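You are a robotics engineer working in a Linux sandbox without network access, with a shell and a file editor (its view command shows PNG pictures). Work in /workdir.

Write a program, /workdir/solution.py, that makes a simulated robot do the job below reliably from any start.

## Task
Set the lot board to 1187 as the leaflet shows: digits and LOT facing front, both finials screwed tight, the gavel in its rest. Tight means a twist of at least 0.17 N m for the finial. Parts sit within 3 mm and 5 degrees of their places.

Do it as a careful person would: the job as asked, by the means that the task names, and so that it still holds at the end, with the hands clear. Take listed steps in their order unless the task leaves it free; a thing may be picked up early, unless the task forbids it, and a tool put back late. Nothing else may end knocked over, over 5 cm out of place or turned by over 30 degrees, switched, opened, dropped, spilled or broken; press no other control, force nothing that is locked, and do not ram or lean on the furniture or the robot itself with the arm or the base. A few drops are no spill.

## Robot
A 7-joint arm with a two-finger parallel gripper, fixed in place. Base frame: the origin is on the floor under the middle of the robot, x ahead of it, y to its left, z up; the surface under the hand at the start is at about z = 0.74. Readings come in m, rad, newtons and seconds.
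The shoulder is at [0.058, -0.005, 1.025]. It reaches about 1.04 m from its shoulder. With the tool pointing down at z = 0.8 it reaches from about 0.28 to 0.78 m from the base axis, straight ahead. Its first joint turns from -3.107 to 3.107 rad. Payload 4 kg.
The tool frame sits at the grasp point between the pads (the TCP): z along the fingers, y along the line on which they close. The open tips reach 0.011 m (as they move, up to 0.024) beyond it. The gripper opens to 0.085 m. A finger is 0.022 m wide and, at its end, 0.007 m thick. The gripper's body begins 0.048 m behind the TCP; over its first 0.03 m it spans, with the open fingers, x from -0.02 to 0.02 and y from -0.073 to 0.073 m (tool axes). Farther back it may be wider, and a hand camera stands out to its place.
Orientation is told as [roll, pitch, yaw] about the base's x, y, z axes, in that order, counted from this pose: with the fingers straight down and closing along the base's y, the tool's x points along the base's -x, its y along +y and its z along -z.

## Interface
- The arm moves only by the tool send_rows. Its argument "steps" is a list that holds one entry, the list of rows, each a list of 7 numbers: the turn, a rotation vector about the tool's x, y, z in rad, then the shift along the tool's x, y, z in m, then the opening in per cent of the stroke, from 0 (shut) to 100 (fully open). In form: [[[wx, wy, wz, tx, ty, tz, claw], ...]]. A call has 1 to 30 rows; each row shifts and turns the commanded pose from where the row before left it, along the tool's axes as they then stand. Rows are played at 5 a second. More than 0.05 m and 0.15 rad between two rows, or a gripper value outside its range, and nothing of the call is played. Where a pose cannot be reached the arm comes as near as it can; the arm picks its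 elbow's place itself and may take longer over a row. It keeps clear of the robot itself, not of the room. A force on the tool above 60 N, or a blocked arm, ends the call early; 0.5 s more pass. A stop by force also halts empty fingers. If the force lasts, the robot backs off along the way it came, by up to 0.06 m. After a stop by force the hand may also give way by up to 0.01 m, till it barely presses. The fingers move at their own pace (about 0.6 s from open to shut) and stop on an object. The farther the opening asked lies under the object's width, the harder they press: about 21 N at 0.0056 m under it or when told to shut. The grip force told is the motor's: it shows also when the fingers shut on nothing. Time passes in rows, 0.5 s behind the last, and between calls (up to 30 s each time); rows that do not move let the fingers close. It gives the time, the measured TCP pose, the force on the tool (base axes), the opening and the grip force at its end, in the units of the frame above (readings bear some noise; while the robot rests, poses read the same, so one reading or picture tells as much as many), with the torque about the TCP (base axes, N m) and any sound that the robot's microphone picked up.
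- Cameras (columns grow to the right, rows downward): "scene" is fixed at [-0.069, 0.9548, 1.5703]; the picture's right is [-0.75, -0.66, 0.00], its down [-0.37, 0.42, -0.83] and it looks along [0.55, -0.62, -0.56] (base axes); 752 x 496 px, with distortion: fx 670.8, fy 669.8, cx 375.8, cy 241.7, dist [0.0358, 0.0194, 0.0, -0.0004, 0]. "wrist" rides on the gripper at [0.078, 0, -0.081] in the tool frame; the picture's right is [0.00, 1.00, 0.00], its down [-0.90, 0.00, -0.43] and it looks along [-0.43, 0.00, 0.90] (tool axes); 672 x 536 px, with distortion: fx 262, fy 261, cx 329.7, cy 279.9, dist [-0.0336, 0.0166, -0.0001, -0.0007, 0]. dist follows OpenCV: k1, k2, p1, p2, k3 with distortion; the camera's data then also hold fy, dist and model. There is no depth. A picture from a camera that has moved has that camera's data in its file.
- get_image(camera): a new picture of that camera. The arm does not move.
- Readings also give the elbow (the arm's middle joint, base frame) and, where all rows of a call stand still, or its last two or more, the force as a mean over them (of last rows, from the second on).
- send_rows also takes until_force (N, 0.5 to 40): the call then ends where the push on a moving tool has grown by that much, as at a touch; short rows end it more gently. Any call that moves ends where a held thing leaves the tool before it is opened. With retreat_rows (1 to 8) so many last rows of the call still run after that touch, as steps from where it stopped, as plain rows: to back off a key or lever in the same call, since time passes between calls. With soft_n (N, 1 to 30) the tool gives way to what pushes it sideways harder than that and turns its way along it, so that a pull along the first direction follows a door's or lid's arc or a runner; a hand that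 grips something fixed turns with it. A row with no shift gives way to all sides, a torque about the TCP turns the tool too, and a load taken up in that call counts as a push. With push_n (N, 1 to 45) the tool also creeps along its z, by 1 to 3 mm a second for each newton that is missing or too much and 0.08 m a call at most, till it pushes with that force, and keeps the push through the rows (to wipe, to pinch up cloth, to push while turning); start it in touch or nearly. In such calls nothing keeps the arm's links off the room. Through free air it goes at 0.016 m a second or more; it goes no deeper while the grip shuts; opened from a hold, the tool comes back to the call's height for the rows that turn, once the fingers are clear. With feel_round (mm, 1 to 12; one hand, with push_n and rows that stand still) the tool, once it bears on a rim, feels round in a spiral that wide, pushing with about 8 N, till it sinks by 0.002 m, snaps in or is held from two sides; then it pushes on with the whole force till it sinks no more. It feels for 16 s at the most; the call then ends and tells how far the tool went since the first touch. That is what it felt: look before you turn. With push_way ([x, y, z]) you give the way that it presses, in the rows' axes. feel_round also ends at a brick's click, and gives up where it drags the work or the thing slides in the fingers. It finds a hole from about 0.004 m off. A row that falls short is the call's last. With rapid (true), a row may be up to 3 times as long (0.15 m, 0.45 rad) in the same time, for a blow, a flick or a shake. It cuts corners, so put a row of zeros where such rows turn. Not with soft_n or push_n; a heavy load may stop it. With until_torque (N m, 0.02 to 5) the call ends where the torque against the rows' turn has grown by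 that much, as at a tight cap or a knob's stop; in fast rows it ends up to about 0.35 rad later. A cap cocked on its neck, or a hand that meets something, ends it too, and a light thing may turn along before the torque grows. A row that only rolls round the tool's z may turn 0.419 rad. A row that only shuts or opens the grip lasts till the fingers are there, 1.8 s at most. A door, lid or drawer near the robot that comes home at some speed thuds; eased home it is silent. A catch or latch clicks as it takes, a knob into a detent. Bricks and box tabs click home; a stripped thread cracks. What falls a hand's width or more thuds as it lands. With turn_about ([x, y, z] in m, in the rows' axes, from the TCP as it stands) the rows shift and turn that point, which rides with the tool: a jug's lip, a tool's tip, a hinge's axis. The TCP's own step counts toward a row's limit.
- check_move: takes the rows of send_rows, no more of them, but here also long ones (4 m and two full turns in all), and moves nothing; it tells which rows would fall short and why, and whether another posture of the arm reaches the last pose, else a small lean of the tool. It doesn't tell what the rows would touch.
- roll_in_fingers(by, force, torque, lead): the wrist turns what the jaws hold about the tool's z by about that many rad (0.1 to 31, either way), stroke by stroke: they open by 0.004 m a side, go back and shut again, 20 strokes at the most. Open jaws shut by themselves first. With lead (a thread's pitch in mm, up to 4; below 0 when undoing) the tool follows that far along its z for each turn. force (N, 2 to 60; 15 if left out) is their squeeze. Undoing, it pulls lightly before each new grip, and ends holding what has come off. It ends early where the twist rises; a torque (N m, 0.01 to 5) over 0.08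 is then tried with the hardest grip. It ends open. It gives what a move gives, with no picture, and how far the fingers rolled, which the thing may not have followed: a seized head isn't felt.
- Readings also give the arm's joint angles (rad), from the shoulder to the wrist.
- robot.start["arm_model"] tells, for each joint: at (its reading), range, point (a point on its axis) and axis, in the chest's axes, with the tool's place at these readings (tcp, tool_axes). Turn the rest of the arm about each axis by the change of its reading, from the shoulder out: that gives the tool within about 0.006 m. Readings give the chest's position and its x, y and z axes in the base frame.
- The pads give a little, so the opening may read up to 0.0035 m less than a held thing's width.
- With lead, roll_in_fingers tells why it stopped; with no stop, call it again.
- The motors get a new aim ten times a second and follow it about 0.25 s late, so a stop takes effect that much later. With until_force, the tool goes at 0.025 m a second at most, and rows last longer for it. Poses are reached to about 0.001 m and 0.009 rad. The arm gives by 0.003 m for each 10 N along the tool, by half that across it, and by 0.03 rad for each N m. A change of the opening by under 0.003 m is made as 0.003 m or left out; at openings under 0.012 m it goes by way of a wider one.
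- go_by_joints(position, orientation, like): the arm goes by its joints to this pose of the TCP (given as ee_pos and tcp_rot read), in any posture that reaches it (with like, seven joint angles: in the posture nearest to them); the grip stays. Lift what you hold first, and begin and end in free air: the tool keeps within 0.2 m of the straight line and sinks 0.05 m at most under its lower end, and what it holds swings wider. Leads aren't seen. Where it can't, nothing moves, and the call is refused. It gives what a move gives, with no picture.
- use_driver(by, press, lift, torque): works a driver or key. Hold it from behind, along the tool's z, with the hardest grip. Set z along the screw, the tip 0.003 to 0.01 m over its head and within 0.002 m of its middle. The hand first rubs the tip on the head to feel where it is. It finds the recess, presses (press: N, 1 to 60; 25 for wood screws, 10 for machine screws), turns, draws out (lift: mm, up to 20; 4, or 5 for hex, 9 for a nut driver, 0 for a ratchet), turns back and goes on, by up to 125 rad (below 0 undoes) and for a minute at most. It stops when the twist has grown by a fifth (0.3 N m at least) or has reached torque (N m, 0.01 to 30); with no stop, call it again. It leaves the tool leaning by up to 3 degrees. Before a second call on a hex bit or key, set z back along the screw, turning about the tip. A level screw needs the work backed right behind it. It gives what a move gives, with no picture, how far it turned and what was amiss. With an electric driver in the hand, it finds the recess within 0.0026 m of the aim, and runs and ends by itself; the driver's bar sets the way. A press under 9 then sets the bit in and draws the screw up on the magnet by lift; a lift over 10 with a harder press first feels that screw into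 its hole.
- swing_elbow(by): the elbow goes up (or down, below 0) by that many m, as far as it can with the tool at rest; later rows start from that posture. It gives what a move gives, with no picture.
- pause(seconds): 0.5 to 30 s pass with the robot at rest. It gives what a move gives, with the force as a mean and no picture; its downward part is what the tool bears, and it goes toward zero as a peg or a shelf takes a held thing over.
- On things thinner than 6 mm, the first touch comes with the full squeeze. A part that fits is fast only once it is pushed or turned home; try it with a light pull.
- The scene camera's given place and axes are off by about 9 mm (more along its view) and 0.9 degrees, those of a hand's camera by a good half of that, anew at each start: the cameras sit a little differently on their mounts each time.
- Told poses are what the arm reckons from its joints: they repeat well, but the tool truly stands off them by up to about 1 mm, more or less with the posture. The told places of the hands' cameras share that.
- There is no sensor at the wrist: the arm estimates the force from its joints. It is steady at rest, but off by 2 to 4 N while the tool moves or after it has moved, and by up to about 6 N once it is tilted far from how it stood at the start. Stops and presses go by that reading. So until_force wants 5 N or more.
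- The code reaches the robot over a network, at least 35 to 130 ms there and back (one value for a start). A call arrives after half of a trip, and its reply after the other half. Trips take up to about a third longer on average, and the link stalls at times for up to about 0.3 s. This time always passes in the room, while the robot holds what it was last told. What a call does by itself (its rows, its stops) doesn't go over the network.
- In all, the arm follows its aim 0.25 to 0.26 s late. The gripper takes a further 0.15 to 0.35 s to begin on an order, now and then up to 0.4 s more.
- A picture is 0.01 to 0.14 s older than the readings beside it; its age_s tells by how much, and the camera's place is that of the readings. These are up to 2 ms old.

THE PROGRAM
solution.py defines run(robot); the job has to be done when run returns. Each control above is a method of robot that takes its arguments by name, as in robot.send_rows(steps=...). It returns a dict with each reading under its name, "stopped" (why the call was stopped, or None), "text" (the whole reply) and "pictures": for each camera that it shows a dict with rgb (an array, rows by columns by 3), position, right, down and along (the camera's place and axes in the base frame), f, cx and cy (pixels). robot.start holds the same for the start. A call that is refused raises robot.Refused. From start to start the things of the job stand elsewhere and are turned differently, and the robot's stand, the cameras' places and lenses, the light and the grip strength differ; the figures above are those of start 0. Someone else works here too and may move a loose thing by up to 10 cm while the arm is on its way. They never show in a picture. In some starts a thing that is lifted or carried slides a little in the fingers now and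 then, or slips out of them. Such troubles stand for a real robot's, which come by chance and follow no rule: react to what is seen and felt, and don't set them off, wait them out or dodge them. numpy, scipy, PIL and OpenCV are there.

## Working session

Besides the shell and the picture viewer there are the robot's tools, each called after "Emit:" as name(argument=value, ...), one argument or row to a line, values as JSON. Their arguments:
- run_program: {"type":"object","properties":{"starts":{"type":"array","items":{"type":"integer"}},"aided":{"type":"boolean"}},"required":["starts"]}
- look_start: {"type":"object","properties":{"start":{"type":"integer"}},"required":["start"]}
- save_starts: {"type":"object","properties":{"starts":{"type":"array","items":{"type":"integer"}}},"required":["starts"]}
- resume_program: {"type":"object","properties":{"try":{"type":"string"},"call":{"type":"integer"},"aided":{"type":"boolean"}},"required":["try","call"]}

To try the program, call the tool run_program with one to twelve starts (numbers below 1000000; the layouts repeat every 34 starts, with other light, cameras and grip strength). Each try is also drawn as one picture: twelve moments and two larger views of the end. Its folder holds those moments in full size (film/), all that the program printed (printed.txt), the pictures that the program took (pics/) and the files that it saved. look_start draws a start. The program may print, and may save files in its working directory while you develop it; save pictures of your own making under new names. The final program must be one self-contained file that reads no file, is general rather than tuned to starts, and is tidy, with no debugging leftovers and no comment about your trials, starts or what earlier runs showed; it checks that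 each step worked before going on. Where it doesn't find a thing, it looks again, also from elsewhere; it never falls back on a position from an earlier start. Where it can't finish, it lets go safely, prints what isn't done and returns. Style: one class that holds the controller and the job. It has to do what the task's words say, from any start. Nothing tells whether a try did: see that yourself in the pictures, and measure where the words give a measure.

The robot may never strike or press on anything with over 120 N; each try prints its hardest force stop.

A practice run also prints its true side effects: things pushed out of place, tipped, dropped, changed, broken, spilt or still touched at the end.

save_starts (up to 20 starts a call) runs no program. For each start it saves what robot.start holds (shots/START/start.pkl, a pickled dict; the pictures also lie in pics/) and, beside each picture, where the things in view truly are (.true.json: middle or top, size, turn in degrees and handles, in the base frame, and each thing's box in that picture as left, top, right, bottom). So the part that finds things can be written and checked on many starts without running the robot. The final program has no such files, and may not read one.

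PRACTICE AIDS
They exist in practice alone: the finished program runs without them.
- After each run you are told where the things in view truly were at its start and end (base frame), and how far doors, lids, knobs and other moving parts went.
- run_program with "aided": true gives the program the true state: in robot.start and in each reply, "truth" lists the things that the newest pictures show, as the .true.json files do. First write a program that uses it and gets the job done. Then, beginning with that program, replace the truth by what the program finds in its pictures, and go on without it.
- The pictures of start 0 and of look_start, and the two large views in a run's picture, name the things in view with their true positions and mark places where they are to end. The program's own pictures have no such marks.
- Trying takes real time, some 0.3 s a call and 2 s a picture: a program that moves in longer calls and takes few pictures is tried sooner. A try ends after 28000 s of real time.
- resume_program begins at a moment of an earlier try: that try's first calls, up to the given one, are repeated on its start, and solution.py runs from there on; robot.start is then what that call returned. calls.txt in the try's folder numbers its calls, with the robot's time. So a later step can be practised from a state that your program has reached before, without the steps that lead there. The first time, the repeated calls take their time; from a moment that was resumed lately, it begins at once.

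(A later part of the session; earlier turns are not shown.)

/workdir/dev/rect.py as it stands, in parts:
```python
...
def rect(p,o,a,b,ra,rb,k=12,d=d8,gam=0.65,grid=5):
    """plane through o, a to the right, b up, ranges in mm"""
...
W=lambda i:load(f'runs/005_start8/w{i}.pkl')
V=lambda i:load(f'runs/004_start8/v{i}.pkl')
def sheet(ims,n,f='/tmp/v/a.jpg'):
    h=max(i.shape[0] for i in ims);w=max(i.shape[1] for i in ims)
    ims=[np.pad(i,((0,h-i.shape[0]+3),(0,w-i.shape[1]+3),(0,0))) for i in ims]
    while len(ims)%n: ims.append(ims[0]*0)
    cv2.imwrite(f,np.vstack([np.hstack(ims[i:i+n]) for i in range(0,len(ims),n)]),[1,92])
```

View /tmp/v/a.jpg

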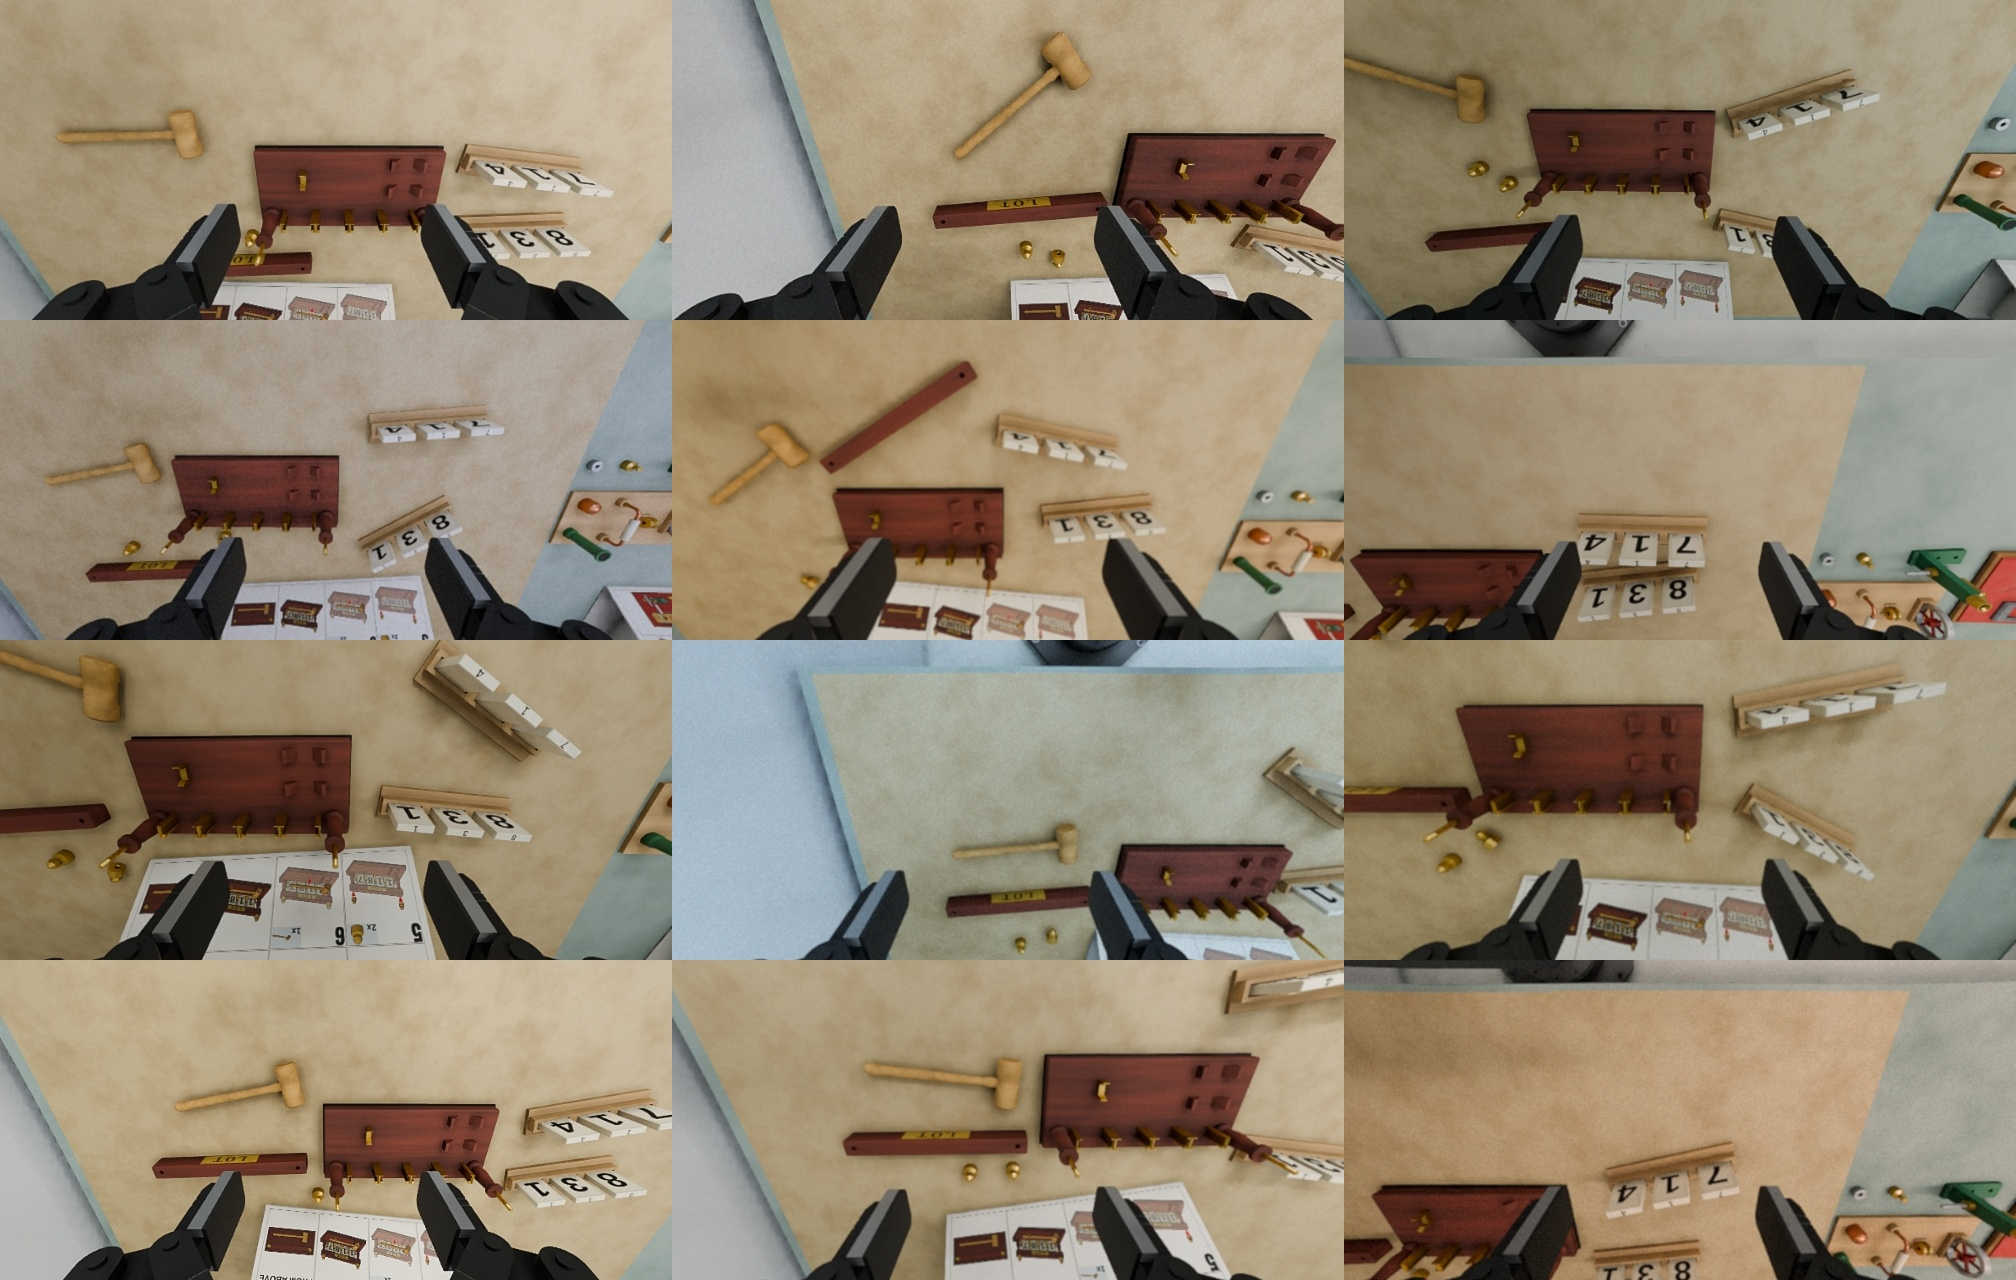

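View /tmp/v/b.jpg

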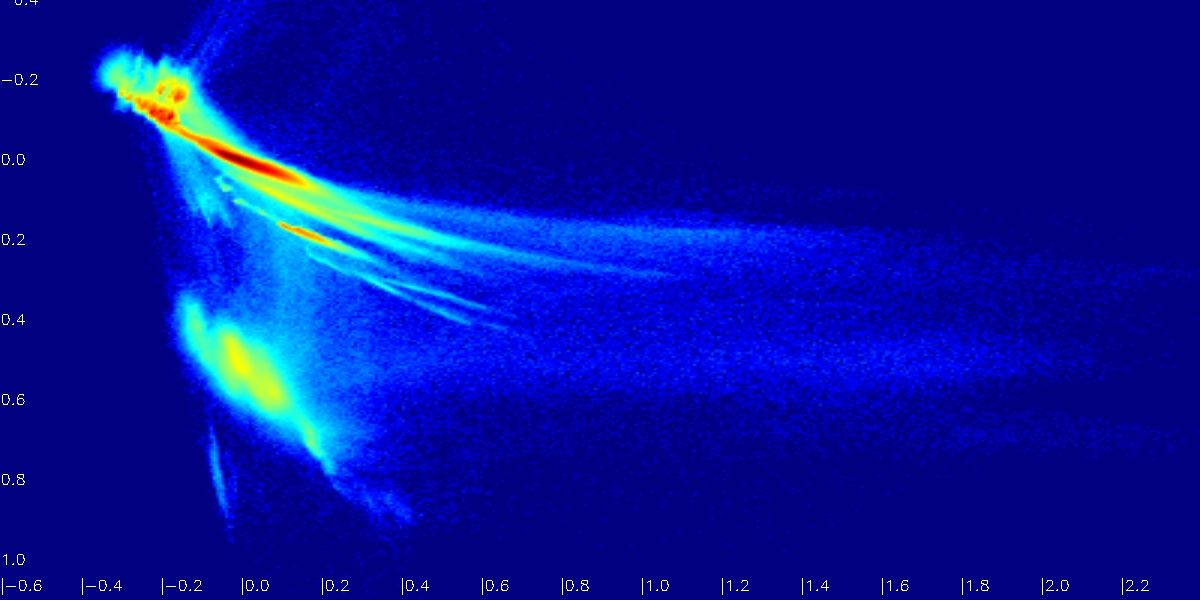

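```bash
cd /workdir; python3 -c "
import sys; sys.path.insert(0,'dev')
from rect import *
R=[0,-1,0];U=[0,0,1];F=[1,0,0]
ims=[rect(V(3),[0.53,0.05,0.762],R,F,(-125,-55),(-65,15),7),rect(W(22),[0.53,0.05,0.762],R,F,(-125,-55),(-65,15),7),rect(W(23),[0.53-0.051,0.05,0.74],R,U,(-125,-55),(0,80),7),rect(W(5),[0.53,0.05,0.78],R,F,(30,95),(-65,15),7),
rect(W(9),[0.53,0.05-0.062,0.74],F,U,(-65,5),(0,80),7),rect(W(21),[0.53,0.05-0.062,0.74],F,U,(-65,5),(0,80),7),rect(V(4),[0.53,0.05,0.762],R,F,(30,95),(-65,15),7),rect(W(7),[0.57,0.05,0.74],R,U,(90,155),(10,100),7)]
sheet(ims,4)
"
```

```text
(no output)
```

View /tmp/v/a.jpg

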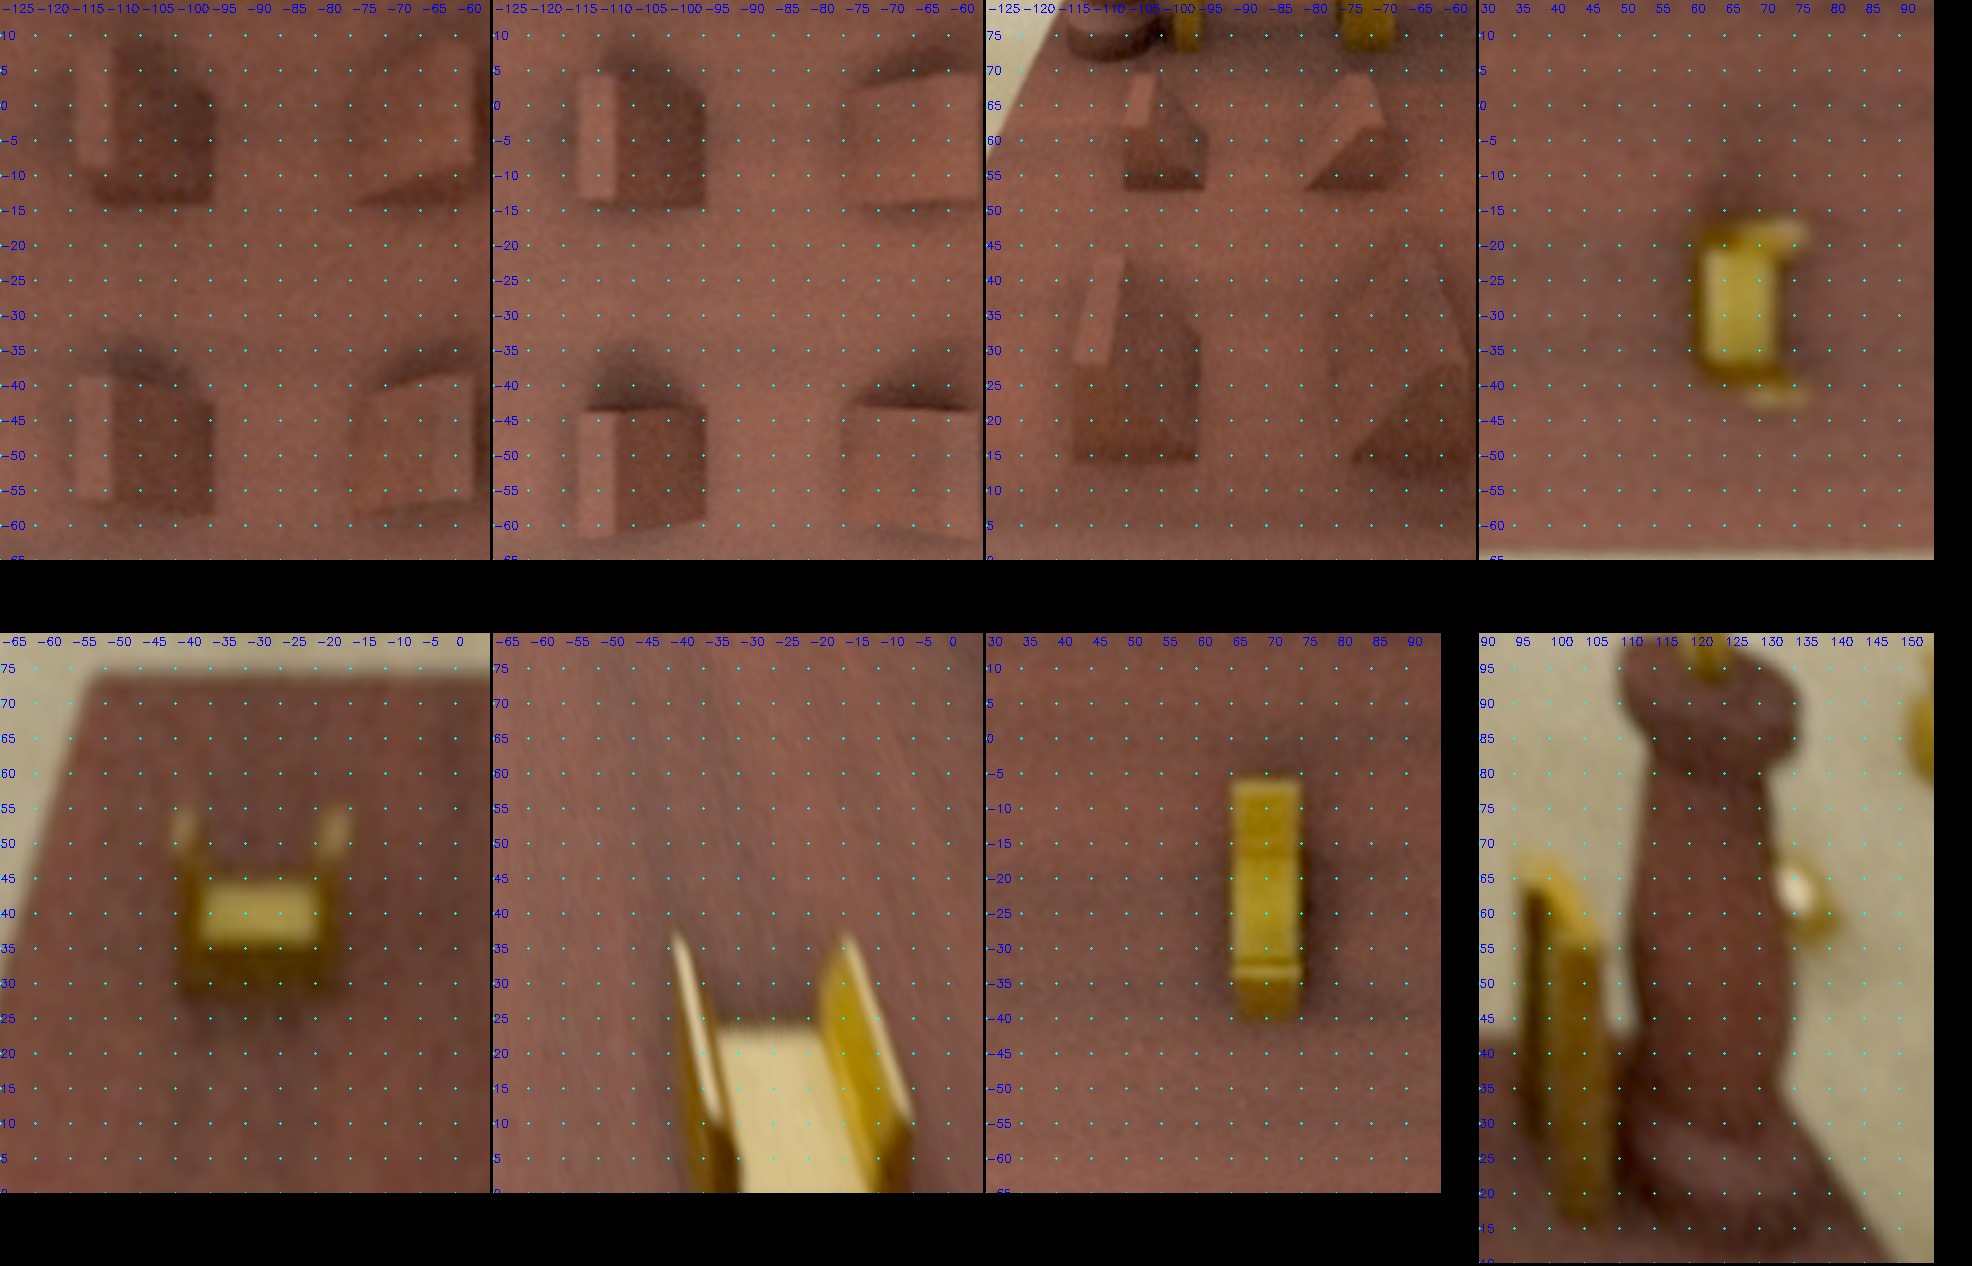

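```bash
cd /workdir; cat > dev/base.py <<'E'
import numpy as np, cv2, pickle
from scipy.spatial.transform import Rotation as Rot
R0=np.diag([-1.,1.,-1.]); PI=np.pi
def rv(v): return Rot.from_rotvec(v).as_matrix()
def att(yaw,lean=(0,0)): return rv([lean[0],lean[1],0])@rv([0,0,yaw])@R0
class Base:
    def __init__(s,robot):
        s.robot=robot; s.last=robot.start; s.claw=100.; s.n=0
        s.yaw=0 if s.last['joint angles'][6]>0 else -2*PI
        s.sync(); s.truth=robot.start.get('truth')
    def pose(s):
        return np.array(s.last['ee_pos'],float), Rot.from_euler('xyz',s.last['tcp_rot']).as_matrix()@R0
    def sync(s):
        s.p,R=s.pose(); z=-R[:,2]; ax=np.cross([0,0,1],z); n=np.linalg.norm(ax)
        s.lean=(ax/n*np.arctan2(n,z[2]) if n>1e-9 else ax)[:2]
        Q=rv([*s.lean,0]).T@R@R0; y=np.arctan2(Q[1,0],Q[0,0]); s.yaw+= (y-s.yaw+PI)%(2*PI)-PI
    def go(s,p,yaw=None,lean=None,step=0.04,turn=0.14,tag='',**k):
        yaw=s.yaw if yaw is None else yaw; lean=s.lean if lean is None else np.array(lean,float); p=np.array(p,float)
        n=max(1,int(np.ceil(max(np.linalg.norm(p-s.p)/step,(abs(yaw-s.yaw)+np.linalg.norm(lean-s.lean))/turn))))
        W=[(s.p+(p-s.p)*t,s.yaw+(yaw-s.yaw)*t,s.lean+(lean-s.lean)*t) for t in np.linspace(0,1,n+1)]
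        rows=[]
        for a,b in zip(W,W[1:]):
            Ra,Rb=att(*a[1:]),att(*b[1:]); rows.append([float(v) for v in (*Rot.from_matrix(Ra.T@Rb).as_rotvec(),*(Ra.T@(b[0]-a[0])),s.claw)])
        for i in range(0,n,30):
            s.last=s.robot.send_rows(steps=[rows[i:i+30]],**k); s.p,s.yaw,s.lean=W[min(i+30,n)]
            if s.last['stopped']: break
        q,R=s.pose(); e=(q-p)*1000; er=Rot.from_matrix(R@att(yaw,lean).T).as_rotvec()
        print('go',tag,p.round(4),round(yaw,2),'err',e.round(1),er.round(3),'F',s.last['ft_force'],'M',s.last['moment'],'w',s.last['gripper_width'],s.last['stopped'] or '',s.extra())
        if s.last['stopped'] or np.linalg.norm(e)>8 or np.linalg.norm(er)>0.05: s.sync()
        return not s.last['stopped']
    def extra(s):
        known=('time','ee_pos','tcp_rot','ft_force','moment','gripper_width','finger_force','joint','elbow','chest','truth')
        return ' | '.join(l for l in s.last['text'].split('\n') if not l.startswith(known))
    def grip(s,w):
        s.claw=float(w/0.085*100); s.last=s.robot.send_rows(steps=[[[0,0,0,0,0,0,s.claw]]])
        print('grip',w,s.last['gripper_width'],s.last['finger_force'],s.last['ee_pos'],s.last['ft_force'],s.extra())
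    def pic(s,name,show=()):
        r=s.robot.get_image(camera='wrist'); r['reading']={k:v for k,v in s.last.items() if k!='pictures'}
        pickle.dump(r,open(f'{name}.pkl','wb')); s.truth=r.get('truth')
        for t in s.truth or []:
            if any(k in t['name'] for k in show): print('   ',name,t['name'],t['centre'],t['yaw'],t['tilt'])
        return r
    def find(s,name): return [t for t in s.truth if name in t['name']]
    def up(s,z): s.go([s.p[0],s.p[1],z])
    def view(s,target,dist,yaw=0,pitch=0,pix=0.35):
        lean=pitch*np.array([-np.sin(yaw),np.cos(yaw)])
        R=att(yaw,lean)
        al=R@np.array([-0.43,0,0.903]); dn=R@np.array([-0.903,0,-0.43])
        d=al-pix*dn; d/=np.linalg.norm(d)
        c=np.array(target)-dist*d
        return c-R@np.array([0.078,0,-0.081]),yaw,lean
E
cat dev/base.py > solution.py; cat >> solution.py <<'E'
def run(robot):
    s=Base(robot); H=PI/2
    T=list(s.truth)
    s.last=robot.go_by_joints(position=[0.45,0.1,1.1],orientation=[0,0,-H],like=[0.2,0.3,0,1.4,0,1.4,1.35]); print(s.last['text']); s.yaw=-H; s.sync()
    B=np.array([t for t in T if t['name']=='lot board'][0]['centre']); B[2]=0.74
    ones=[t for t in T if 'one' in t['name']]
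    for i,t in enumerate(ones+[t for t in T if 'eight' in t['name']]+[t for t in T if 'seven' in t['name']]):
        c=t['centre']; yaw=np.radians(t['yaw'])
        s.claw=35.
        s.go([c[0],c[1],0.93],yaw); s.pic(f't{i}a')
        s.go([c[0],c[1],0.814],step=0.02); s.pic(f't{i}b'); s.grip(0)
        s.go([c[0],c[1],0.85],step=0.01); s.up(0.96); s.pic(f't{i}c',['number'][:0])
        q=B+[0.04,0.0765-0.051*i,0]
        s.go([q[0],q[1],0.96],-H); s.go([q[0],q[1],0.91]); s.pic(f't{i}d',[t['name']])
        s.go([q[0],q[1],0.874]);
        s.go([q[0],q[1],0.826],step=0.002,until_force=7,tag='insert')
        s.grip(0.03); s.up(0.96); s.pic(f't{i}e',[t['name']])
    t=[t for t in T if 'rail' in t['name']][0]; c=np.array(t['centre']); yaw=np.radians(t['yaw'])
    s.claw=55.; g=c+0.03*att(yaw)[:,0]
    s.go([g[0],g[1],0.96],yaw); s.pic('ra',['rail']); s.go([g[0],g[1],0.775],step=0.02); s.pic('rb'); s.grip(0)
    s.up(0.95); s.pic('rc',['rail'])
    q=B+[0.04,0.03,0]
    s.go([q[0],q[1],0.95],-H); s.go([q[0],q[1],0.918]); s.pic('rd',['rail'])
    s.go([q[0],q[1],0.866],step=0.002,until_force=7,tag='insert'); s.pic('re',['rail'])
    s.grip(0.045); s.up(0.96); s.pic('rf',['rail'])
    t=[t for t in T if 'finial' in t['name'] and t['tilt']<5][0]; c=t['centre']
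    s.go([c[0],c[1],0.96],-H); s.go([c[0],c[1],0.82]); s.pic('fa',['finial']); s.go([c[0],c[1],0.766],step=0.01); s.pic('fb'); s.grip(0)
    s.up(0.96); s.pic('fc',['finial'])
    q=B+[0.04,-0.122,0]
    s.go([q[0],q[1],0.96]); s.go([q[0],q[1],0.91]); s.pic('fd',['finial'])
    s.go([q[0],q[1],0.888],step=0.001,until_force=6,tag='insert'); s.pic('fe',['finial'])
    for k in range(4):
        s.last=robot.roll_in_fingers(by=20,lead=1.0,torque=0.22); print(s.last['text']); s.sync(); s.claw=s.last['gripper_width']/0.085*100; s.pic(f'ff{k}',['finial'])
E
```

```text
(no output)
```

Emit:
run_program(
  starts=[8],
  aided=true,
)

```text
start 8: the program ran to its end; ended at 318 s after 101 calls; force stops 0; side effects: none; picture: runs/006_start8/film.png
truly, at the start (base frame, m): number one tile middle [0.457, 0.327, 0.783], turned -79.0 degrees; number one tile middle [0.597, 0.286, 0.783], turned -117.0 degrees; number eight tile middle [0.654, 0.397, 0.783], turned -117.0 degrees; number seven tile middle [0.445, 0.388, 0.783], turned -79.0 degrees; header rail middle [0.58, -0.265, 0.755], turned -90.0 degrees; gavel middle [0.398, -0.235, 0.753], turned -60.0 degrees; finial middle [0.69, -0.191, 0.756], turned -93.0 degrees; finial middle [0.644, -0.118, 0.752], turned 41.0 degrees; number four tile middle [0.469, 0.266, 0.783], turned -79.0 degrees; lot board middle [0.53, 0.05, 0.808], turned -90.0 degrees; number three tile middle [0.625, 0.341, 0.783], turned -117.0 degrees; tile holder middle [0.457, 0.327, 0.751], turned -79.0 degrees; tile holder middle [0.625, 0.341, 0.751], turned -117.0 degrees; leaflet middle [0.827, 0.121, 0.873], turned -93.0 degrees
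truly, at the end (base frame, m): number one tile middle [0.57, 0.129, 0.799], turned -90.0 degrees; number one tile middle [0.57, 0.076, 0.799], turned -89.0 degrees; number eight tile middle [0.57, 0.024, 0.799], turned -90.0 degrees; number seven tile middle [0.57, -0.027, 0.799], turned -90.0 degrees; header rail middle [0.57, 0.051, 0.85], turned -90.0 degrees; gavel middle [0.398, -0.235, 0.753], turned -60.0 degrees; finial middle [0.57, -0.072, 0.881], turned -63.0 degrees; finial middle [0.644, -0.118, 0.752], turned 41.0 degrees; lot board middle [0.53, 0.05, 0.808], turned -90.0 degrees; leaflet middle [0.827, 0.121, 0.873], turned -93.0 degrees; number four tile middle [0.469, 0.266, 0.783], turned -79.0 degrees; number three tile middle [0.626, 0.341, 0.783], turned -117.0 degrees; tile holder middle [0.457, 0.327, 0.751], turned -79.0 degrees; tile holder middle [0.626, 0.341, 0.751], turned -117.0 degrees
r along as the tool got stopped in row 13: the force on the tool changed by as much as was asked; the commanded pose now lies on the row's line, as far along as the tool got
    fe finial [0.571, -0.072, 0.89] -101.0 1
    fe finial [0.644, -0.118, 0.752] 41.0 87
time: 173.7
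ee_pos: [0.5695, -0.0721, 0.8991]
tcp_rot: [0.005, -0.007, -0.52]
ft_force: [3.7, 0.0, 1.5]
mean force: [3.58, -0.2, 1.47]
moment: [0.0, 0.65, 0.09]
gripper_width: 0.0364
finger_force: 0.0
joint angles: [0.393, 0.764, 0.958, 1.517, -0.656, 1.199, -2.988]
elbow: [0.3351, 0.1051, 1.3253]
chest position: [0.0, -0.0001, 1.0248]
chest axes: [[1.0, 0.0, 0.0], [0.0, 1.0, 0.0], [0.0, 0.0, 1.0]]
fingers rolled: 17.802
strokes: 6
    ff0 finial [0.57, -0.072, 0.885] -47.0 0
    ff0 finial [0.644, -0.118, 0.752] 41.0 87
time: 244.9
ee_pos: [0.569, -0.0714, 0.8981]
tcp_rot: [-0.009, -0.002, -0.523]
ft_force: [1.9, 0.3, -0.6]
mean force: [1.9, 0.23, -0.77]
moment: [0.0, 0.17, 0.01]
gripper_width: 0.0353
finger_force: 0.1
joint angles: [0.391, 0.764, 0.942, 1.51, -0.635, 1.197, -3.011]
elbow: [0.3361, 0.1049, 1.3248]
chest position: [0.0, -0.0001, 1.0248]
chest axes: [[1.0, 0.0, 0.0], [0.0, 1.0, 0.0], [0.0, 0.0, 1.0]]
fingers rolled: 15.708
strokes: 6
    ff1 finial [0.57, -0.072, 0.882] 133.0 0
    ff1 finial [0.644, -0.118, 0.752] 41.0 87
time: 306.0
ee_pos: [0.5696, -0.0717, 0.8963]
tcp_rot: [-0.004, 0.01, 2.391]
ft_force: [1.1, 0.2, -0.2]
mean force: [1.05, 0.29, -0.15]
moment: [-0.06, 0.1, 0.03]
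gripper_width: 0.0353
finger_force: 0.1
joint angles: [-0.024, 0.614, 0.192, 1.506, -0.127, 1.023, -0.504]
elbow: [0.3028, -0.0111, 1.3679]
chest position: [0.0, -0.0001, 1.0248]
chest axes: [[1.0, 0.0, 0.0], [0.0, 1.0, 0.0], [0.0, 0.0, 1.0]]
fingers rolled: 9.442
strokes: 6
stopped: the twist at the wrist rose to the torque asked for
    ff2 finial [0.57, -0.072, 0.881] -61.0 0
    ff2 finial [0.644, -0.118, 0.752] 41.0 87
time: 317.3
ee_pos: [0.5698, -0.0722, 0.8965]
tcp_rot: [-0.004, 0.01, 2.361]
ft_force: [0.9, -0.4, 0.7]
mean force: [0.98, -0.24, 0.71]
moment: [0.08, 0.06, 0.01]
gripper_width: 0.0353
finger_force: 0.0
joint angles: [-0.019, 0.616, 0.199, 1.504, -0.133, 1.023, -0.531]
elbow: [0.304, -0.0099, 1.3679]
chest position: [0.0, -0.0001, 1.0248]
chest axes: [[1.0, 0.0, 0.0], [0.0, 1.0, 0.0], [0.0, 0.0, 1.0]]
fingers rolled: 0.035
strokes: 2
stopped: the twist at the wrist rose to the torque asked for
    ff3 finial [0.57, -0.072, 0.881] -63.0 0
    ff3 finial [0.644, -0.118, 0.752] 41.0 87
```

```bash
cd /workdir/runs/006_start8; grep -v '^chest\|^elbow' printed.txt | cut -c1-260 | head -100 | sed 's/  */ /g'
```

```text
time: 4.1
ee_pos: [0.4502, 0.1, 1.1001]
tcp_rot: [0.0, 0.0, -1.566]
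ft_force: [2.3, 0.0, 0.3]
moment: [0.11, 0.16, -0.03]
gripper_width: 0.0851
finger_force: 0.1
joint angles: [0.204, 0.216, -0.056, 1.44, 0.012, 1.487, 1.314]
go [0.457 0.327 0.93 ] -1.38 err [ 0.6 0.3 -0.8] [ 0.002 0. -0.005] F [1.6, 0.5, -0.6] M [-0.17, 0.34, 0.0] w 0.0305 
go [0.457 0.327 0.814] -1.38 err [ 0.9 0.2 -0.4] [-0. 0.002 -0.005] F [1.6, -0.4, 0.9] M [0.17, 0.06, 0.14] w 0.0305 
grip 0 0.0101 34.5 [0.4578, 0.3269, 0.8135] [1.3, -1.0, 1.4] mean force: [1.46, -1.03, 1.3]
go [0.457 0.327 0.85 ] -1.38 err [ 0.5 0. -0.1] [-0. 0.002 -0.005] F [2.2, -1.2, -2.2] M [0.09, 0.33, 0.06] w 0.0101 
go [0.457 0.327 0.96 ] -1.38 err [0.6 0. 0.4] [ 0.002 0.002 -0.005] F [-0.1, 0.4, -1.5] M [-0.13, -0.03, -0.03] w 0.0101 
go [0.57 0.1265 0.96 ] -1.57 err [-0.2 -0.6 0.2] [ 0.004 -0.002 -0.007] F [1.0, 2.3, -2.7] M [-0.37, 0.16, 0.02] w 0.0101 
go [0.57 0.1265 0.91 ] -1.57 err [-0.1 -0.5 -0.2] [ 0.002 -0.002 -0.007] F [1.1, 0.5, -0.7] M [-0.19, 0.45, 0.13] w 0.0101 
 t0d number one tile [0.57, 0.126, 0.879] -90.0 0
 t0d number one tile [0.597, 0.286, 0.783] -117.0 0
go [0.57 0.1265 0.874 ] -1.57 err [ 0.6 -0.4 1. ] [ 0.002 -0.004 -0.007] F [1.0, 0.4, 0.7] M [-0.06, 0.1, -0.16] w 0.0101 
go insert [0.57 0.1265 0.826 ] -1.57 err [-0.3 1. 38.8] [ 0.004 -0.003 -0.005] F [2.4, -0.2, 1.8] M [0.38, 0.02, 0.16] w 0.0101 stopped in row 8: the force on the tool changed by as much as was asked; the commanded pose now lies on the row's line, as far a
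grip 0.03 0.0297 0.0 [0.5698, 0.1259, 0.8648] [-0.5, -1.4, -1.5] mean force: [0.82, -0.37, 0.08]
go [0.5697 0.1275 0.96 ] -1.58 err [ 0.9 -1.1 0.2] [-0.005 0.005 0. ] F [1.7, -1.0, -1.3] M [-0.09, 0.22, -0.09] w 0.0297 
 t0e number one tile [0.57, 0.129, 0.799] -90.0 0
 t0e number one tile [0.597, 0.286, 0.783] -117.0 0
go [0.597 0.286 0.93 ] -2.04 err [ 0.5 -1.3 -0.8] [-0.008 0.005 0. ] F [1.6, -2.0, -0.5] M [0.27, 0.18, -0.06] w 0.0297 
go [0.597 0.286 0.814] -2.04 err [ 0. -2.1 -0.5] [-0.005 0.005 0.004] F [1.1, 0.8, 0.6] M [-0.16, 0.25, 0.19] w 0.0297 
grip 0 0.0101 34.6 [0.5969, 0.2838, 0.8134] [1.1, 0.7, 1.1] mean force: [1.02, 0.69, 0.9]
go [0.597 0.286 0.85 ] -2.04 err [ 0.1 -1.4 -0.4] [-0.004 0.003 0.004] F [2.3, -0.9, -1.0] M [0.13, 0.28, 0.08] w 0.0101 
go [0.597 0.286 0.96 ] -2.04 err [ 0.1 -1.2 -0.6] [-0.005 0.005 0.004] F [0.5, -0.8, -1.3] M [0.06, -0.01, -0.05] w 0.0101 
go [0.57 0.0755 0.96 ] -1.57 err [ 0.5 -1.7 1.4] [-0.004 0.005 -0. ] F [1.5, 0.4, -0.9] M [-0.15, 0.36, -0.23] w 0.0101 
go [0.57 0.0755 0.91 ] -1.57 err [-0. -2.4 0.8] [-0.002 0.003 -0.001] F [1.5, 0.9, 0.3] M [-0.11, 0.16, 0.17] w 0.0101 
 t1d number one tile [0.57, 0.129, 0.799] -90.0 0
 t1d number one tile [0.57, 0.075, 0.877] -90.0 0
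go [0.57 0.0755 0.874 ] -1.57 err [ 0.4 -1.6 0. ] [-0.002 0.005 -0.001] F [1.3, 1.2, 0.8] M [-0.26, 0.1, 0.06] w 0.0101 
go insert [0.57 0.0755 0.826 ] -1.57 err [ 0.3 -1.9 41.9] [-0.002 0.005 -0.001] F [1.6, -0.9, 0.9] M [0.17, 0.24, 0.2] w 0.0101 stopped in row 7: the force on the tool changed by as much as was asked; the commanded pose now lies on the row's line, as far al
grip 0.03 0.0297 0.0 [0.5703, 0.0736, 0.8679] [1.7, -1.2, 1.1] mean force: [1.64, -1.11, 1.02]
go [0.5703 0.0736 0.96 ] -1.57 err [-0.9 0.1 0. ] [ 0.002 -0.002 -0. ] F [1.1, 0.1, -0.5] M [-0.06, 0.13, 0.01] w 0.0297 
 t1e number one tile [0.57, 0.129, 0.799] -90.0 0
 t1e number one tile [0.57, 0.076, 0.799] -89.0 0
go [0.654 0.397 0.93 ] -2.04 err [ -5.2 -11.1 -0.2] [-0.002 -0.006 0.021] F [1.5, 0.1, 0.5] M [-0.02, -0.01, -0.01] w 0.03 out of reach, approached as far as the arm can: row 9 (row 9: joint 4 at its end (1 is at the shoulder); short by 0.012 m and 0.017 r
go [0.654 0.397 0.814] -2.02 err [-0.3 0.8 0.1] [ 0.002 -0.001 -0. ] F [1.6, -0.3, -0.3] M [0.13, 0.05, -0.11] w 0.0297 
grip 0 0.0101 35.1 [0.6548, 0.3973, 0.8144] [1.5, -0.8, -0.1] mean force: [1.56, -0.65, 0.09]
go [0.654 0.397 0.85 ] -2.02 err [-0.3 0.7 -0.2] [0.003 0.001 0. ] F [1.4, -0.1, -1.6] M [-0.02, 0.18, 0.03] w 0.0101 
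go [0.654 0.397 0.96 ] -2.02 err [ -2. -1. -49.7] [ 0.005 -0.006 -0.002] F [0.9, -0.3, 0.5] M [-0.03, 0.1, -0.06] w 0.0101 out of reach, approached as far as the arm can: row 2 (row 2: joint 4 at its end (1 is at the shoulder); short by 0.013 m and 0.0 ra
go [0.57 0.0245 0.96 ] -1.57 err [-0.6 0.4 -0.2] [ 0.002 -0.002 0.002] F [2.3, 0.3, 0.1] M [0.03, 0.35, 0.0] w 0.0101 
go [0.57 0.0245 0.91 ] -1.57 err [-0.6 0.2 -1. ] [-0. -0.002 -0. ] F [2.5, -0.5, 0.0] M [0.19, 0.25, 0.23] w 0.0101 
 t2d number eight tile [0.57, 0.023, 0.878] -90.0 1
go [0.57 0.0245 0.874 ] -1.57 err [-0.8 0.6 -0.3] [-0. -0.002 -0. ] F [3.0, 0.1, -0.9] M [0.08, 0.3, 0.09] w 0.0101 
go insert [0.57 0.0245 0.826 ] -1.57 err [-0.9 0.8 39.5] [ 0.002 -0.001 -0. ] F [1.2, 1.1, 0.8] M [-0.09, 0.15, 0.26] w 0.0101 stopped in row 7: the force on the tool changed by as much as was asked; the commanded pose now lies on the row's line, as far a
grip 0.03 0.0297 0.0 [0.5692, 0.0253, 0.8656] [1.3, 0.9, 1.2] mean force: [1.25, 1.0, 1.11]
go [0.5691 0.0253 0.96 ] -1.57 err [ 0. -0.8 0.6] [-0. -0.001 -0. ] F [0.6, 0.8, -1.9] M [-0.13, 0.0, -0.04] w 0.0297 
 t2e number eight tile [0.57, 0.024, 0.799] -90.0 0
go [0.445 0.388 0.93 ] -1.38 err [0.8 0.2 0.4] [-0.005 0.002 -0.001] F [1.5, -0.6, -0.2] M [0.15, 0.21, 0.03] w 0.0297 
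go [0.445 0.388 0.814] -1.38 err [ 1.4 -0.3 0.9] [-0.002 -0. -0. ] F [-0.1, -0.9, 0.8] M [-0.06, -0.03, 0.04] w 0.0297 
grip 0 0.0101 34.9 [0.4462, 0.3874, 0.8146] [-0.4, -1.1, 0.4] mean force: [-0.19, -1.11, 0.25]
go [0.445 0.388 0.85 ] -1.38 err [ 0.9 -0.6 1.4] [ 0. 0. -0.001] F [1.9, -0.4, -1.4] M [0.02, 0.29, -0.11] w 0.0101 
go [0.445 0.388 0.96 ] -1.38 err [ 0.4 -0.5 1.3] [-0.002 -0. -0. ] F [2.7, -0.5, -1.7] M [-0.04, 0.29, 0.02] w 0.0101 
go [ 0.57 -0.0265 0.96 ] -1.57 err [-0.3 -1.6 0.1] [ 0.003 0.001 -0. ] F [1.0, 1.7, -0.6] M [-0.15, 0.32, 0.01] w 0.0101 
go [ 0.57 -0.0265 0.91 ] -1.57 err [ 0.2 -0.6 -0.3] [ 0.002 -0.001 -0. ] F [0.8, 0.8, 1.2] M [-0.22, 0.13, 0.06] w 0.0101 
 t3d number seven tile [0.571, -0.027, 0.878] -90.0 1
go [ 0.57 -0.0265 0.874 ] -1.57 err [-0.3 -1.1 0.5] [ 0.002 -0.001 -0. ] F [1.9, 0.2, 0.2] M [-0.04, 0.1, 0.02] w 0.0101 
go insert [ 0.57 -0.0265 0.826 ] -1.57 err [-0.3 -1.1 39.9] [ 0.002 0.001 -0. ] F [0.9, -0.9, 1.3] M [0.07, 0.23, 0.12] w 0.0101 stopped in row 7: the force on the tool changed by as much as was asked; the commanded pose now lies on the row's line, as fa
grip 0.03 0.0297 0.0 [0.57, -0.0275, 0.8662] [1.2, -0.7, 1.6] mean force: [1.15, -0.67, 1.48]
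go [ 0.5697 -0.0276 0.96 ] -1.57 err [-0.2 0.5 0.8] [-0. -0.002 -0. ] F [2.2, 0.0, 0.3] M [0.01, 0.24, -0.06] w 0.0297 
 t3e number seven tile [0.57, -0.027, 0.799] -90.0 0
go [ 0.58 -0.235 0.96 ] -1.57 err [-0.2 0.2 0.4] [ 0.003 0. -0. ] F [0.4, -0.1, 0.0] M [-0.05, 0.04, 0.06] w 0.0468 
 ra header rail [0.58, -0.265, 0.755] -90.0 0
go [ 0.58 -0.235 0.775] -1.57 err [ 0.2 -0.5 0.1] [ 0. 0. -0.] F [0.4, 0.2, 1.1] M [0.04, 0.03, 0.06] w 0.0468 
grip 0 0.026 35.0 [0.5802, -0.2356, 0.7756] [0.5, 0.5, 0.4] mean force: [0.45, 0.38, 0.53]
go [ 0.58 -0.235 0.95 ] -1.57 err [-0.3 0.5 1. ] [ 0.001 0. -0. ] F [2.3, -1.8, -2.1] M [0.32, 0.28, -0.05] w 0.026 
 rc header rail [0.58, -0.264, 0.93] -90.0 0
go [0.57 0.08 0.95] -1.57 err [-0.5 0.8 0.4] [-0.002 -0.001 -0. ] F [2.4, -1.8, -2.4] M [0.3, 0.27, 0.04] w 0.026 
go [0.57 0.08 0.918] -1.57 err [ 0.3 -0.6 1. ] [ 0. -0.002 -0. ] F [1.6, 0.2, -0.8] M [0.02, 0.17, 0.04] w 0.026 
 rd header rail [0.571, 0.05, 0.898] -90.0 0
go insert [0.57 0.08 0.866] -1.57 err [-0. -0.5 32.2] [-0.002 0.001 -0.002] F [-0.8, -1.9, -1.9] M [0.16, 0.27, 0.08] w 0.026 stopped in row 14: the force on the tool changed by as much as was asked; the commanded pose now lies on the row's line, as far al
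 re header rail [0.571, 0.051, 0.877] -90.0 2
grip 0.045 0.0451 0.0 [0.5707, 0.0801, 0.8991] [-0.2, -0.2, 0.4] mean force: [0.2, -1.03, -0.23]
go [0.57 0.0795 0.96 ] -1.57 err [ 0.3 -0.2 1.1] [-0. -0.003 -0. ] F [0.5, -0.2, -2.0] M [0.03, 0.09, -0.09] w 0.0451 
 rf header rail [0.57, 0.051, 0.85] -90.0 0
go [ 0.69 -0.191 0.96 ] -1.57 err [ 0.5 -0.3 1. ] [ 0.003 -0.001 -0.002] F [2.1, 1.2, -1.0] M [-0.17, 0.33, -0.03] w 0.0451 
go [ 0.69 -0.191 0.82 ] -1.57 err [1.7 0.9 2.3] [-0.002 -0.001 -0.001] F [0.4, -2.1, 0.4] M [0.15, -0.02, -0.11] w 0.0451 
 fa finial [0.69, -0.191, 0.756] -93.0 0
 fa finial [0.644, -0.118, 0.752] 41.0 87
go [ 0.69 -0.191 0.766] -1.57 err [ 0.9 0.6 -0.2] [ 0. 0. -0.002] F [2.0, -0.7, 1.1] M [0.05, 0.26, 0.21] w 0.0451 
grip 0 0.0241 34.7 [0.691, -0.1905, 0.7663] [1.7, -0.7, 1.3] mean force: [1.76, -0.65, 1.21]
go [ 0.69 -0.191 0.96 ] -1.57 err [-0.4 0.9 0.2] [ 0. 0. -0.002] F [0.4, -1.1, 0.1] M [0.25, -0.03, -0.03] w 0.0241 
 fc finial [0.69, -0.191, 0.95] -93.0 1
 fc finial [0.644, -0.118, 0.752] 41.0 87
go [ 0.57 -0.072 0.96 ] -1.57 err [0.2 0.2 1.1] [-0.002 -0.003 -0.002] F [1.4, -1.8, -1.9] M [0.16, 0.2, -0.03] w 0.0235 
go [ 0.57 -0.072 0.91 ] -1.57 err [0.6 0.5 0.8] [ 0. -0.001 -0.002] F [0.5, -0.9, -1.4] M [0.14, 0.06, 0.19] w 0.0235 
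 fd finial [0.571, -0.072, 0.9] -101.0 1
 fd finial [0.644, -0.118, 0.752] 41.0 87
go insert [ 0.57 -0.072 0.888] -1.57 err [ 0.2 0.5 12.8] [ 0. 0. -0.002] F [-0.1, -1.8, 1.9] M [0.31, 0.08, 0.21] w 0.0235 stopped in row 13: the force on the tool changed by as much as was asked; the commanded pose now lies on the row's line, as far
 fe finial [0.571, -0.072, 0.89] -101.0 1
 fe finial [0.644, -0.118, 0.752] 41.0 87
time: 173.7
ee_pos: [0.5695, -0.0721, 0.8991]
tcp_rot: [0.005, -0.007, -0.52]
ft_force: [3.7, 0.0, 1.5]
mean force: [3.58, -0.2, 1.47]
moment: [0.0, 0.65, 0.09]
```

View /workdir/runs/006_start8/film.png

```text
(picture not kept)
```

```bash
cd /workdir; python3 - <<'E'
s=open('dev/base.py').read()
s=s.replace("""        if s.last['stopped'] or np.linalg.norm(e)>8 or np.linalg.norm(er)>0.05: s.sync()
""","""        if s.last['stopped'] and 'line' in s.last['stopped']:
            a=W[0][0]; d=(p-a)/np.linalg.norm(p-a); s.p=a+d*((q-a)@d)
        elif s.last['stopped'] or np.linalg.norm(e)>8 or np.linalg.norm(er)>0.05: s.sync()
""").replace("s.last['stopped'] or '',s.extra())","(s.last['stopped'] or '')[:40],s.extra()[:150])").replace("'chest','truth')","'chest','truth','stopped in','mean f')")
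open('dev/base.py','w').write(s)
E
cat dev/base.py > solution.py; cat >> solution.py <<'E'
def run(robot):
    s=Base(robot); H=PI/2
    s.last=robot.go_by_joints(position=[0.45,0.1,1.1],orientation=[0,0,-0.4],like=[0.2,0.3,0,1.4,0,1.4,2.5]); s.yaw=-0.4; s.sync()
    print(s.last['joint angles'])
    s.pic('s0'); T=list(s.truth)+robot.get_image(camera='scene')['truth']+robot.start['truth']
    T=list({(t['name'],tuple(t['centre'])):t for t in T}.values())
    B=np.array([t for t in T if t['name']=='lot board'][0]['centre']); B[2]=0.74
    def now(t):
        c=[u for u in s.truth if u['name']==t['name']]
        if not c: print('   not seen',t['name']); return t
        u=min(c,key=lambda u:np.linalg.norm(np.array(u['centre'])-t['centre']))
        if np.linalg.norm(np.array(u['centre'])-t['centre'])>0.003: print('   MOVED',t['name'],t['centre'],t['yaw'],u['centre'],u['yaw'],u['tilt'])
        return u
    def held(tag,t):
        s.pic(tag); p,R=s.pose(); c=[u for u in s.truth if u['name']==t['name']]
        if not c: print('   HELD none'); return False
        u=min(c,key=lambda u:np.linalg.norm(np.array(u['centre'])-p))
        print('   HELD',tag,t['name'],(R.T@(u['centre']-p)*1000).round(0),u['yaw'],u['tilt'],u['centre'],s.last['gripper_width'])
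        return s.last['gripper_width']>0.004
    ones=[t for t in T if 'one' in t['name']][:2]
    for i,t in enumerate(ones+[t for t in T if 'eight' in t['name']][:1]+[t for t in T if 'seven' in t['name']][:1]):
        c=t['centre']; yaw=np.radians(t['yaw'])
        if np.hypot(c[0]-0.06,c[1])>0.69: continue
        s.claw=35.
        s.go([c[0],c[1],0.93],yaw); s.pic(f't{i}a'); t=now(t); c=t['centre']; yaw=np.radians(t['yaw'])
        s.go([c[0],c[1],0.86],yaw); s.pic(f't{i}b');t=now(t)
        s.go([c[0],c[1],0.814],step=0.02); s.grip(0)
        s.go([c[0],c[1],0.85],step=0.01); s.up(0.95)
        if not held(f't{i}c',t): continue
        q=B+[0.04,0.078-0.052*i,0]
        s.go([q[0],q[1],0.95],-H); s.go([q[0],q[1],0.91])
        if not held(f't{i}d',t): s.up(0.95); continue
        s.go([q[0],q[1],0.876]);
        s.go([q[0],q[1],0.831],step=0.003,until_force=12,tag='insert'); held(f't{i}e',t)
        s.grip(0.03); s.up(0.95)
    t=[t for t in T if 'rail' in t['name']][0]; c=np.array(t['centre']); yaw=np.radians(t['yaw']%180-180)
    s.claw=55.; g=c+0.03*att(yaw)[:,0]
    s.go([g[0],g[1],0.95],yaw); s.pic('ra'); t=now(t);c=np.array(t['centre']); yaw=np.radians(t['yaw']%180-180);g=c+0.03*att(yaw)[:,0]
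    s.go([g[0],g[1],0.83],yaw); s.pic('rb'); now(t)
    s.go([g[0],g[1],0.775],step=0.02); s.grip(0)
    s.up(0.95); held('rc',t)
    q=B+[0.04,0.03,0]
    s.go([q[0],q[1],0.95],-H); s.go([q[0],q[1],0.918]); held('rd',t)
    s.go([q[0],q[1],0.871],step=0.003,until_force=12,tag='insert'); held('re',t)
    s.grip(0.045); s.up(0.96)
    for t in [t for t in T if 'finial' in t['name'] and t['tilt']<5][:1]:
        c=t['centre']
        if np.hypot(c[0]-0.06,c[1])>0.69: continue
        s.go([c[0],c[1],0.94],-H); s.go([c[0],c[1],0.82]); s.pic('fa'); t=now(t); c=t['centre']; s.go([c[0],c[1],0.82]); s.go([c[0],c[1],0.766],step=0.01); s.grip(0)
        s.up(0.94); held('fc',t)
        q=B+[0.04,-0.122,0]
        s.go([q[0],q[1],0.94]); s.go([q[0],q[1],0.91]); held('fd',t)
        s.go([q[0],q[1],0.895],step=0.001,until_force=6,tag='insert'); held('fe',t); s.grip(0.04); s.up(0.96); held('ff',t)
    t=[t for t in T if 'gavel' in t['name']][0]
    def gp(t):
        a=np.radians(t['yaw']); d=np.array([np.cos(a),np.sin(a),0]); R=att(a,-0.33*d[:2])
        h=np.array(t['centre'])-0.05*d; h[2]=0.7545
        return h-0.017*R[:,2],a,-0.33*d[:2]
    p,a,l=gp(t); s.claw=35.
    s.go([p[0],p[1],0.96],a); s.pic('ga'); t=now(t); p,a,l=gp(t); z=att(a,l)[:,2]
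    s.go(p-0.06*z,a,l); s.pic('gb'); now(t); s.go(p,step=0.01); s.grip(0); s.up(0.9); held('gc',t)
    p,a,l=gp({'centre':B+[-0.028,-0.0055,0],'yaw':-90}); p[2]+=0.024
    s.go([p[0]-0.05,p[1],0.9],a,l); s.go(p+[0,0,0.035]); held('gd',t); s.go(p-[0,0,0.003],step=0.002,until_force=8); held('ge',t); s.grip(0.028)
    s.go(s.p-0.1*att(a,l)[:,2],step=0.02); held('gf',t)
    c=robot.start['pictures']['scene']; p=c['position']+0.55*c['along']; 
    p=np.array([0.35,0.3,1.15]); s.go([s.p[0],s.p[1],1.1],lean=(0,0)); s.claw=20.
    az=np.arctan2(*(c['position']-p)[1::-1])
    for k in range(3):
        s.go(p,az-H*(k+2)); r=robot.get_image(camera='scene'); r['reading']={k:v for k,v in s.last.items() if k!='pictures'}; pickle.dump(r,open(f'hand{k}.pkl','wb'))
E
```

```text
(no output)
```

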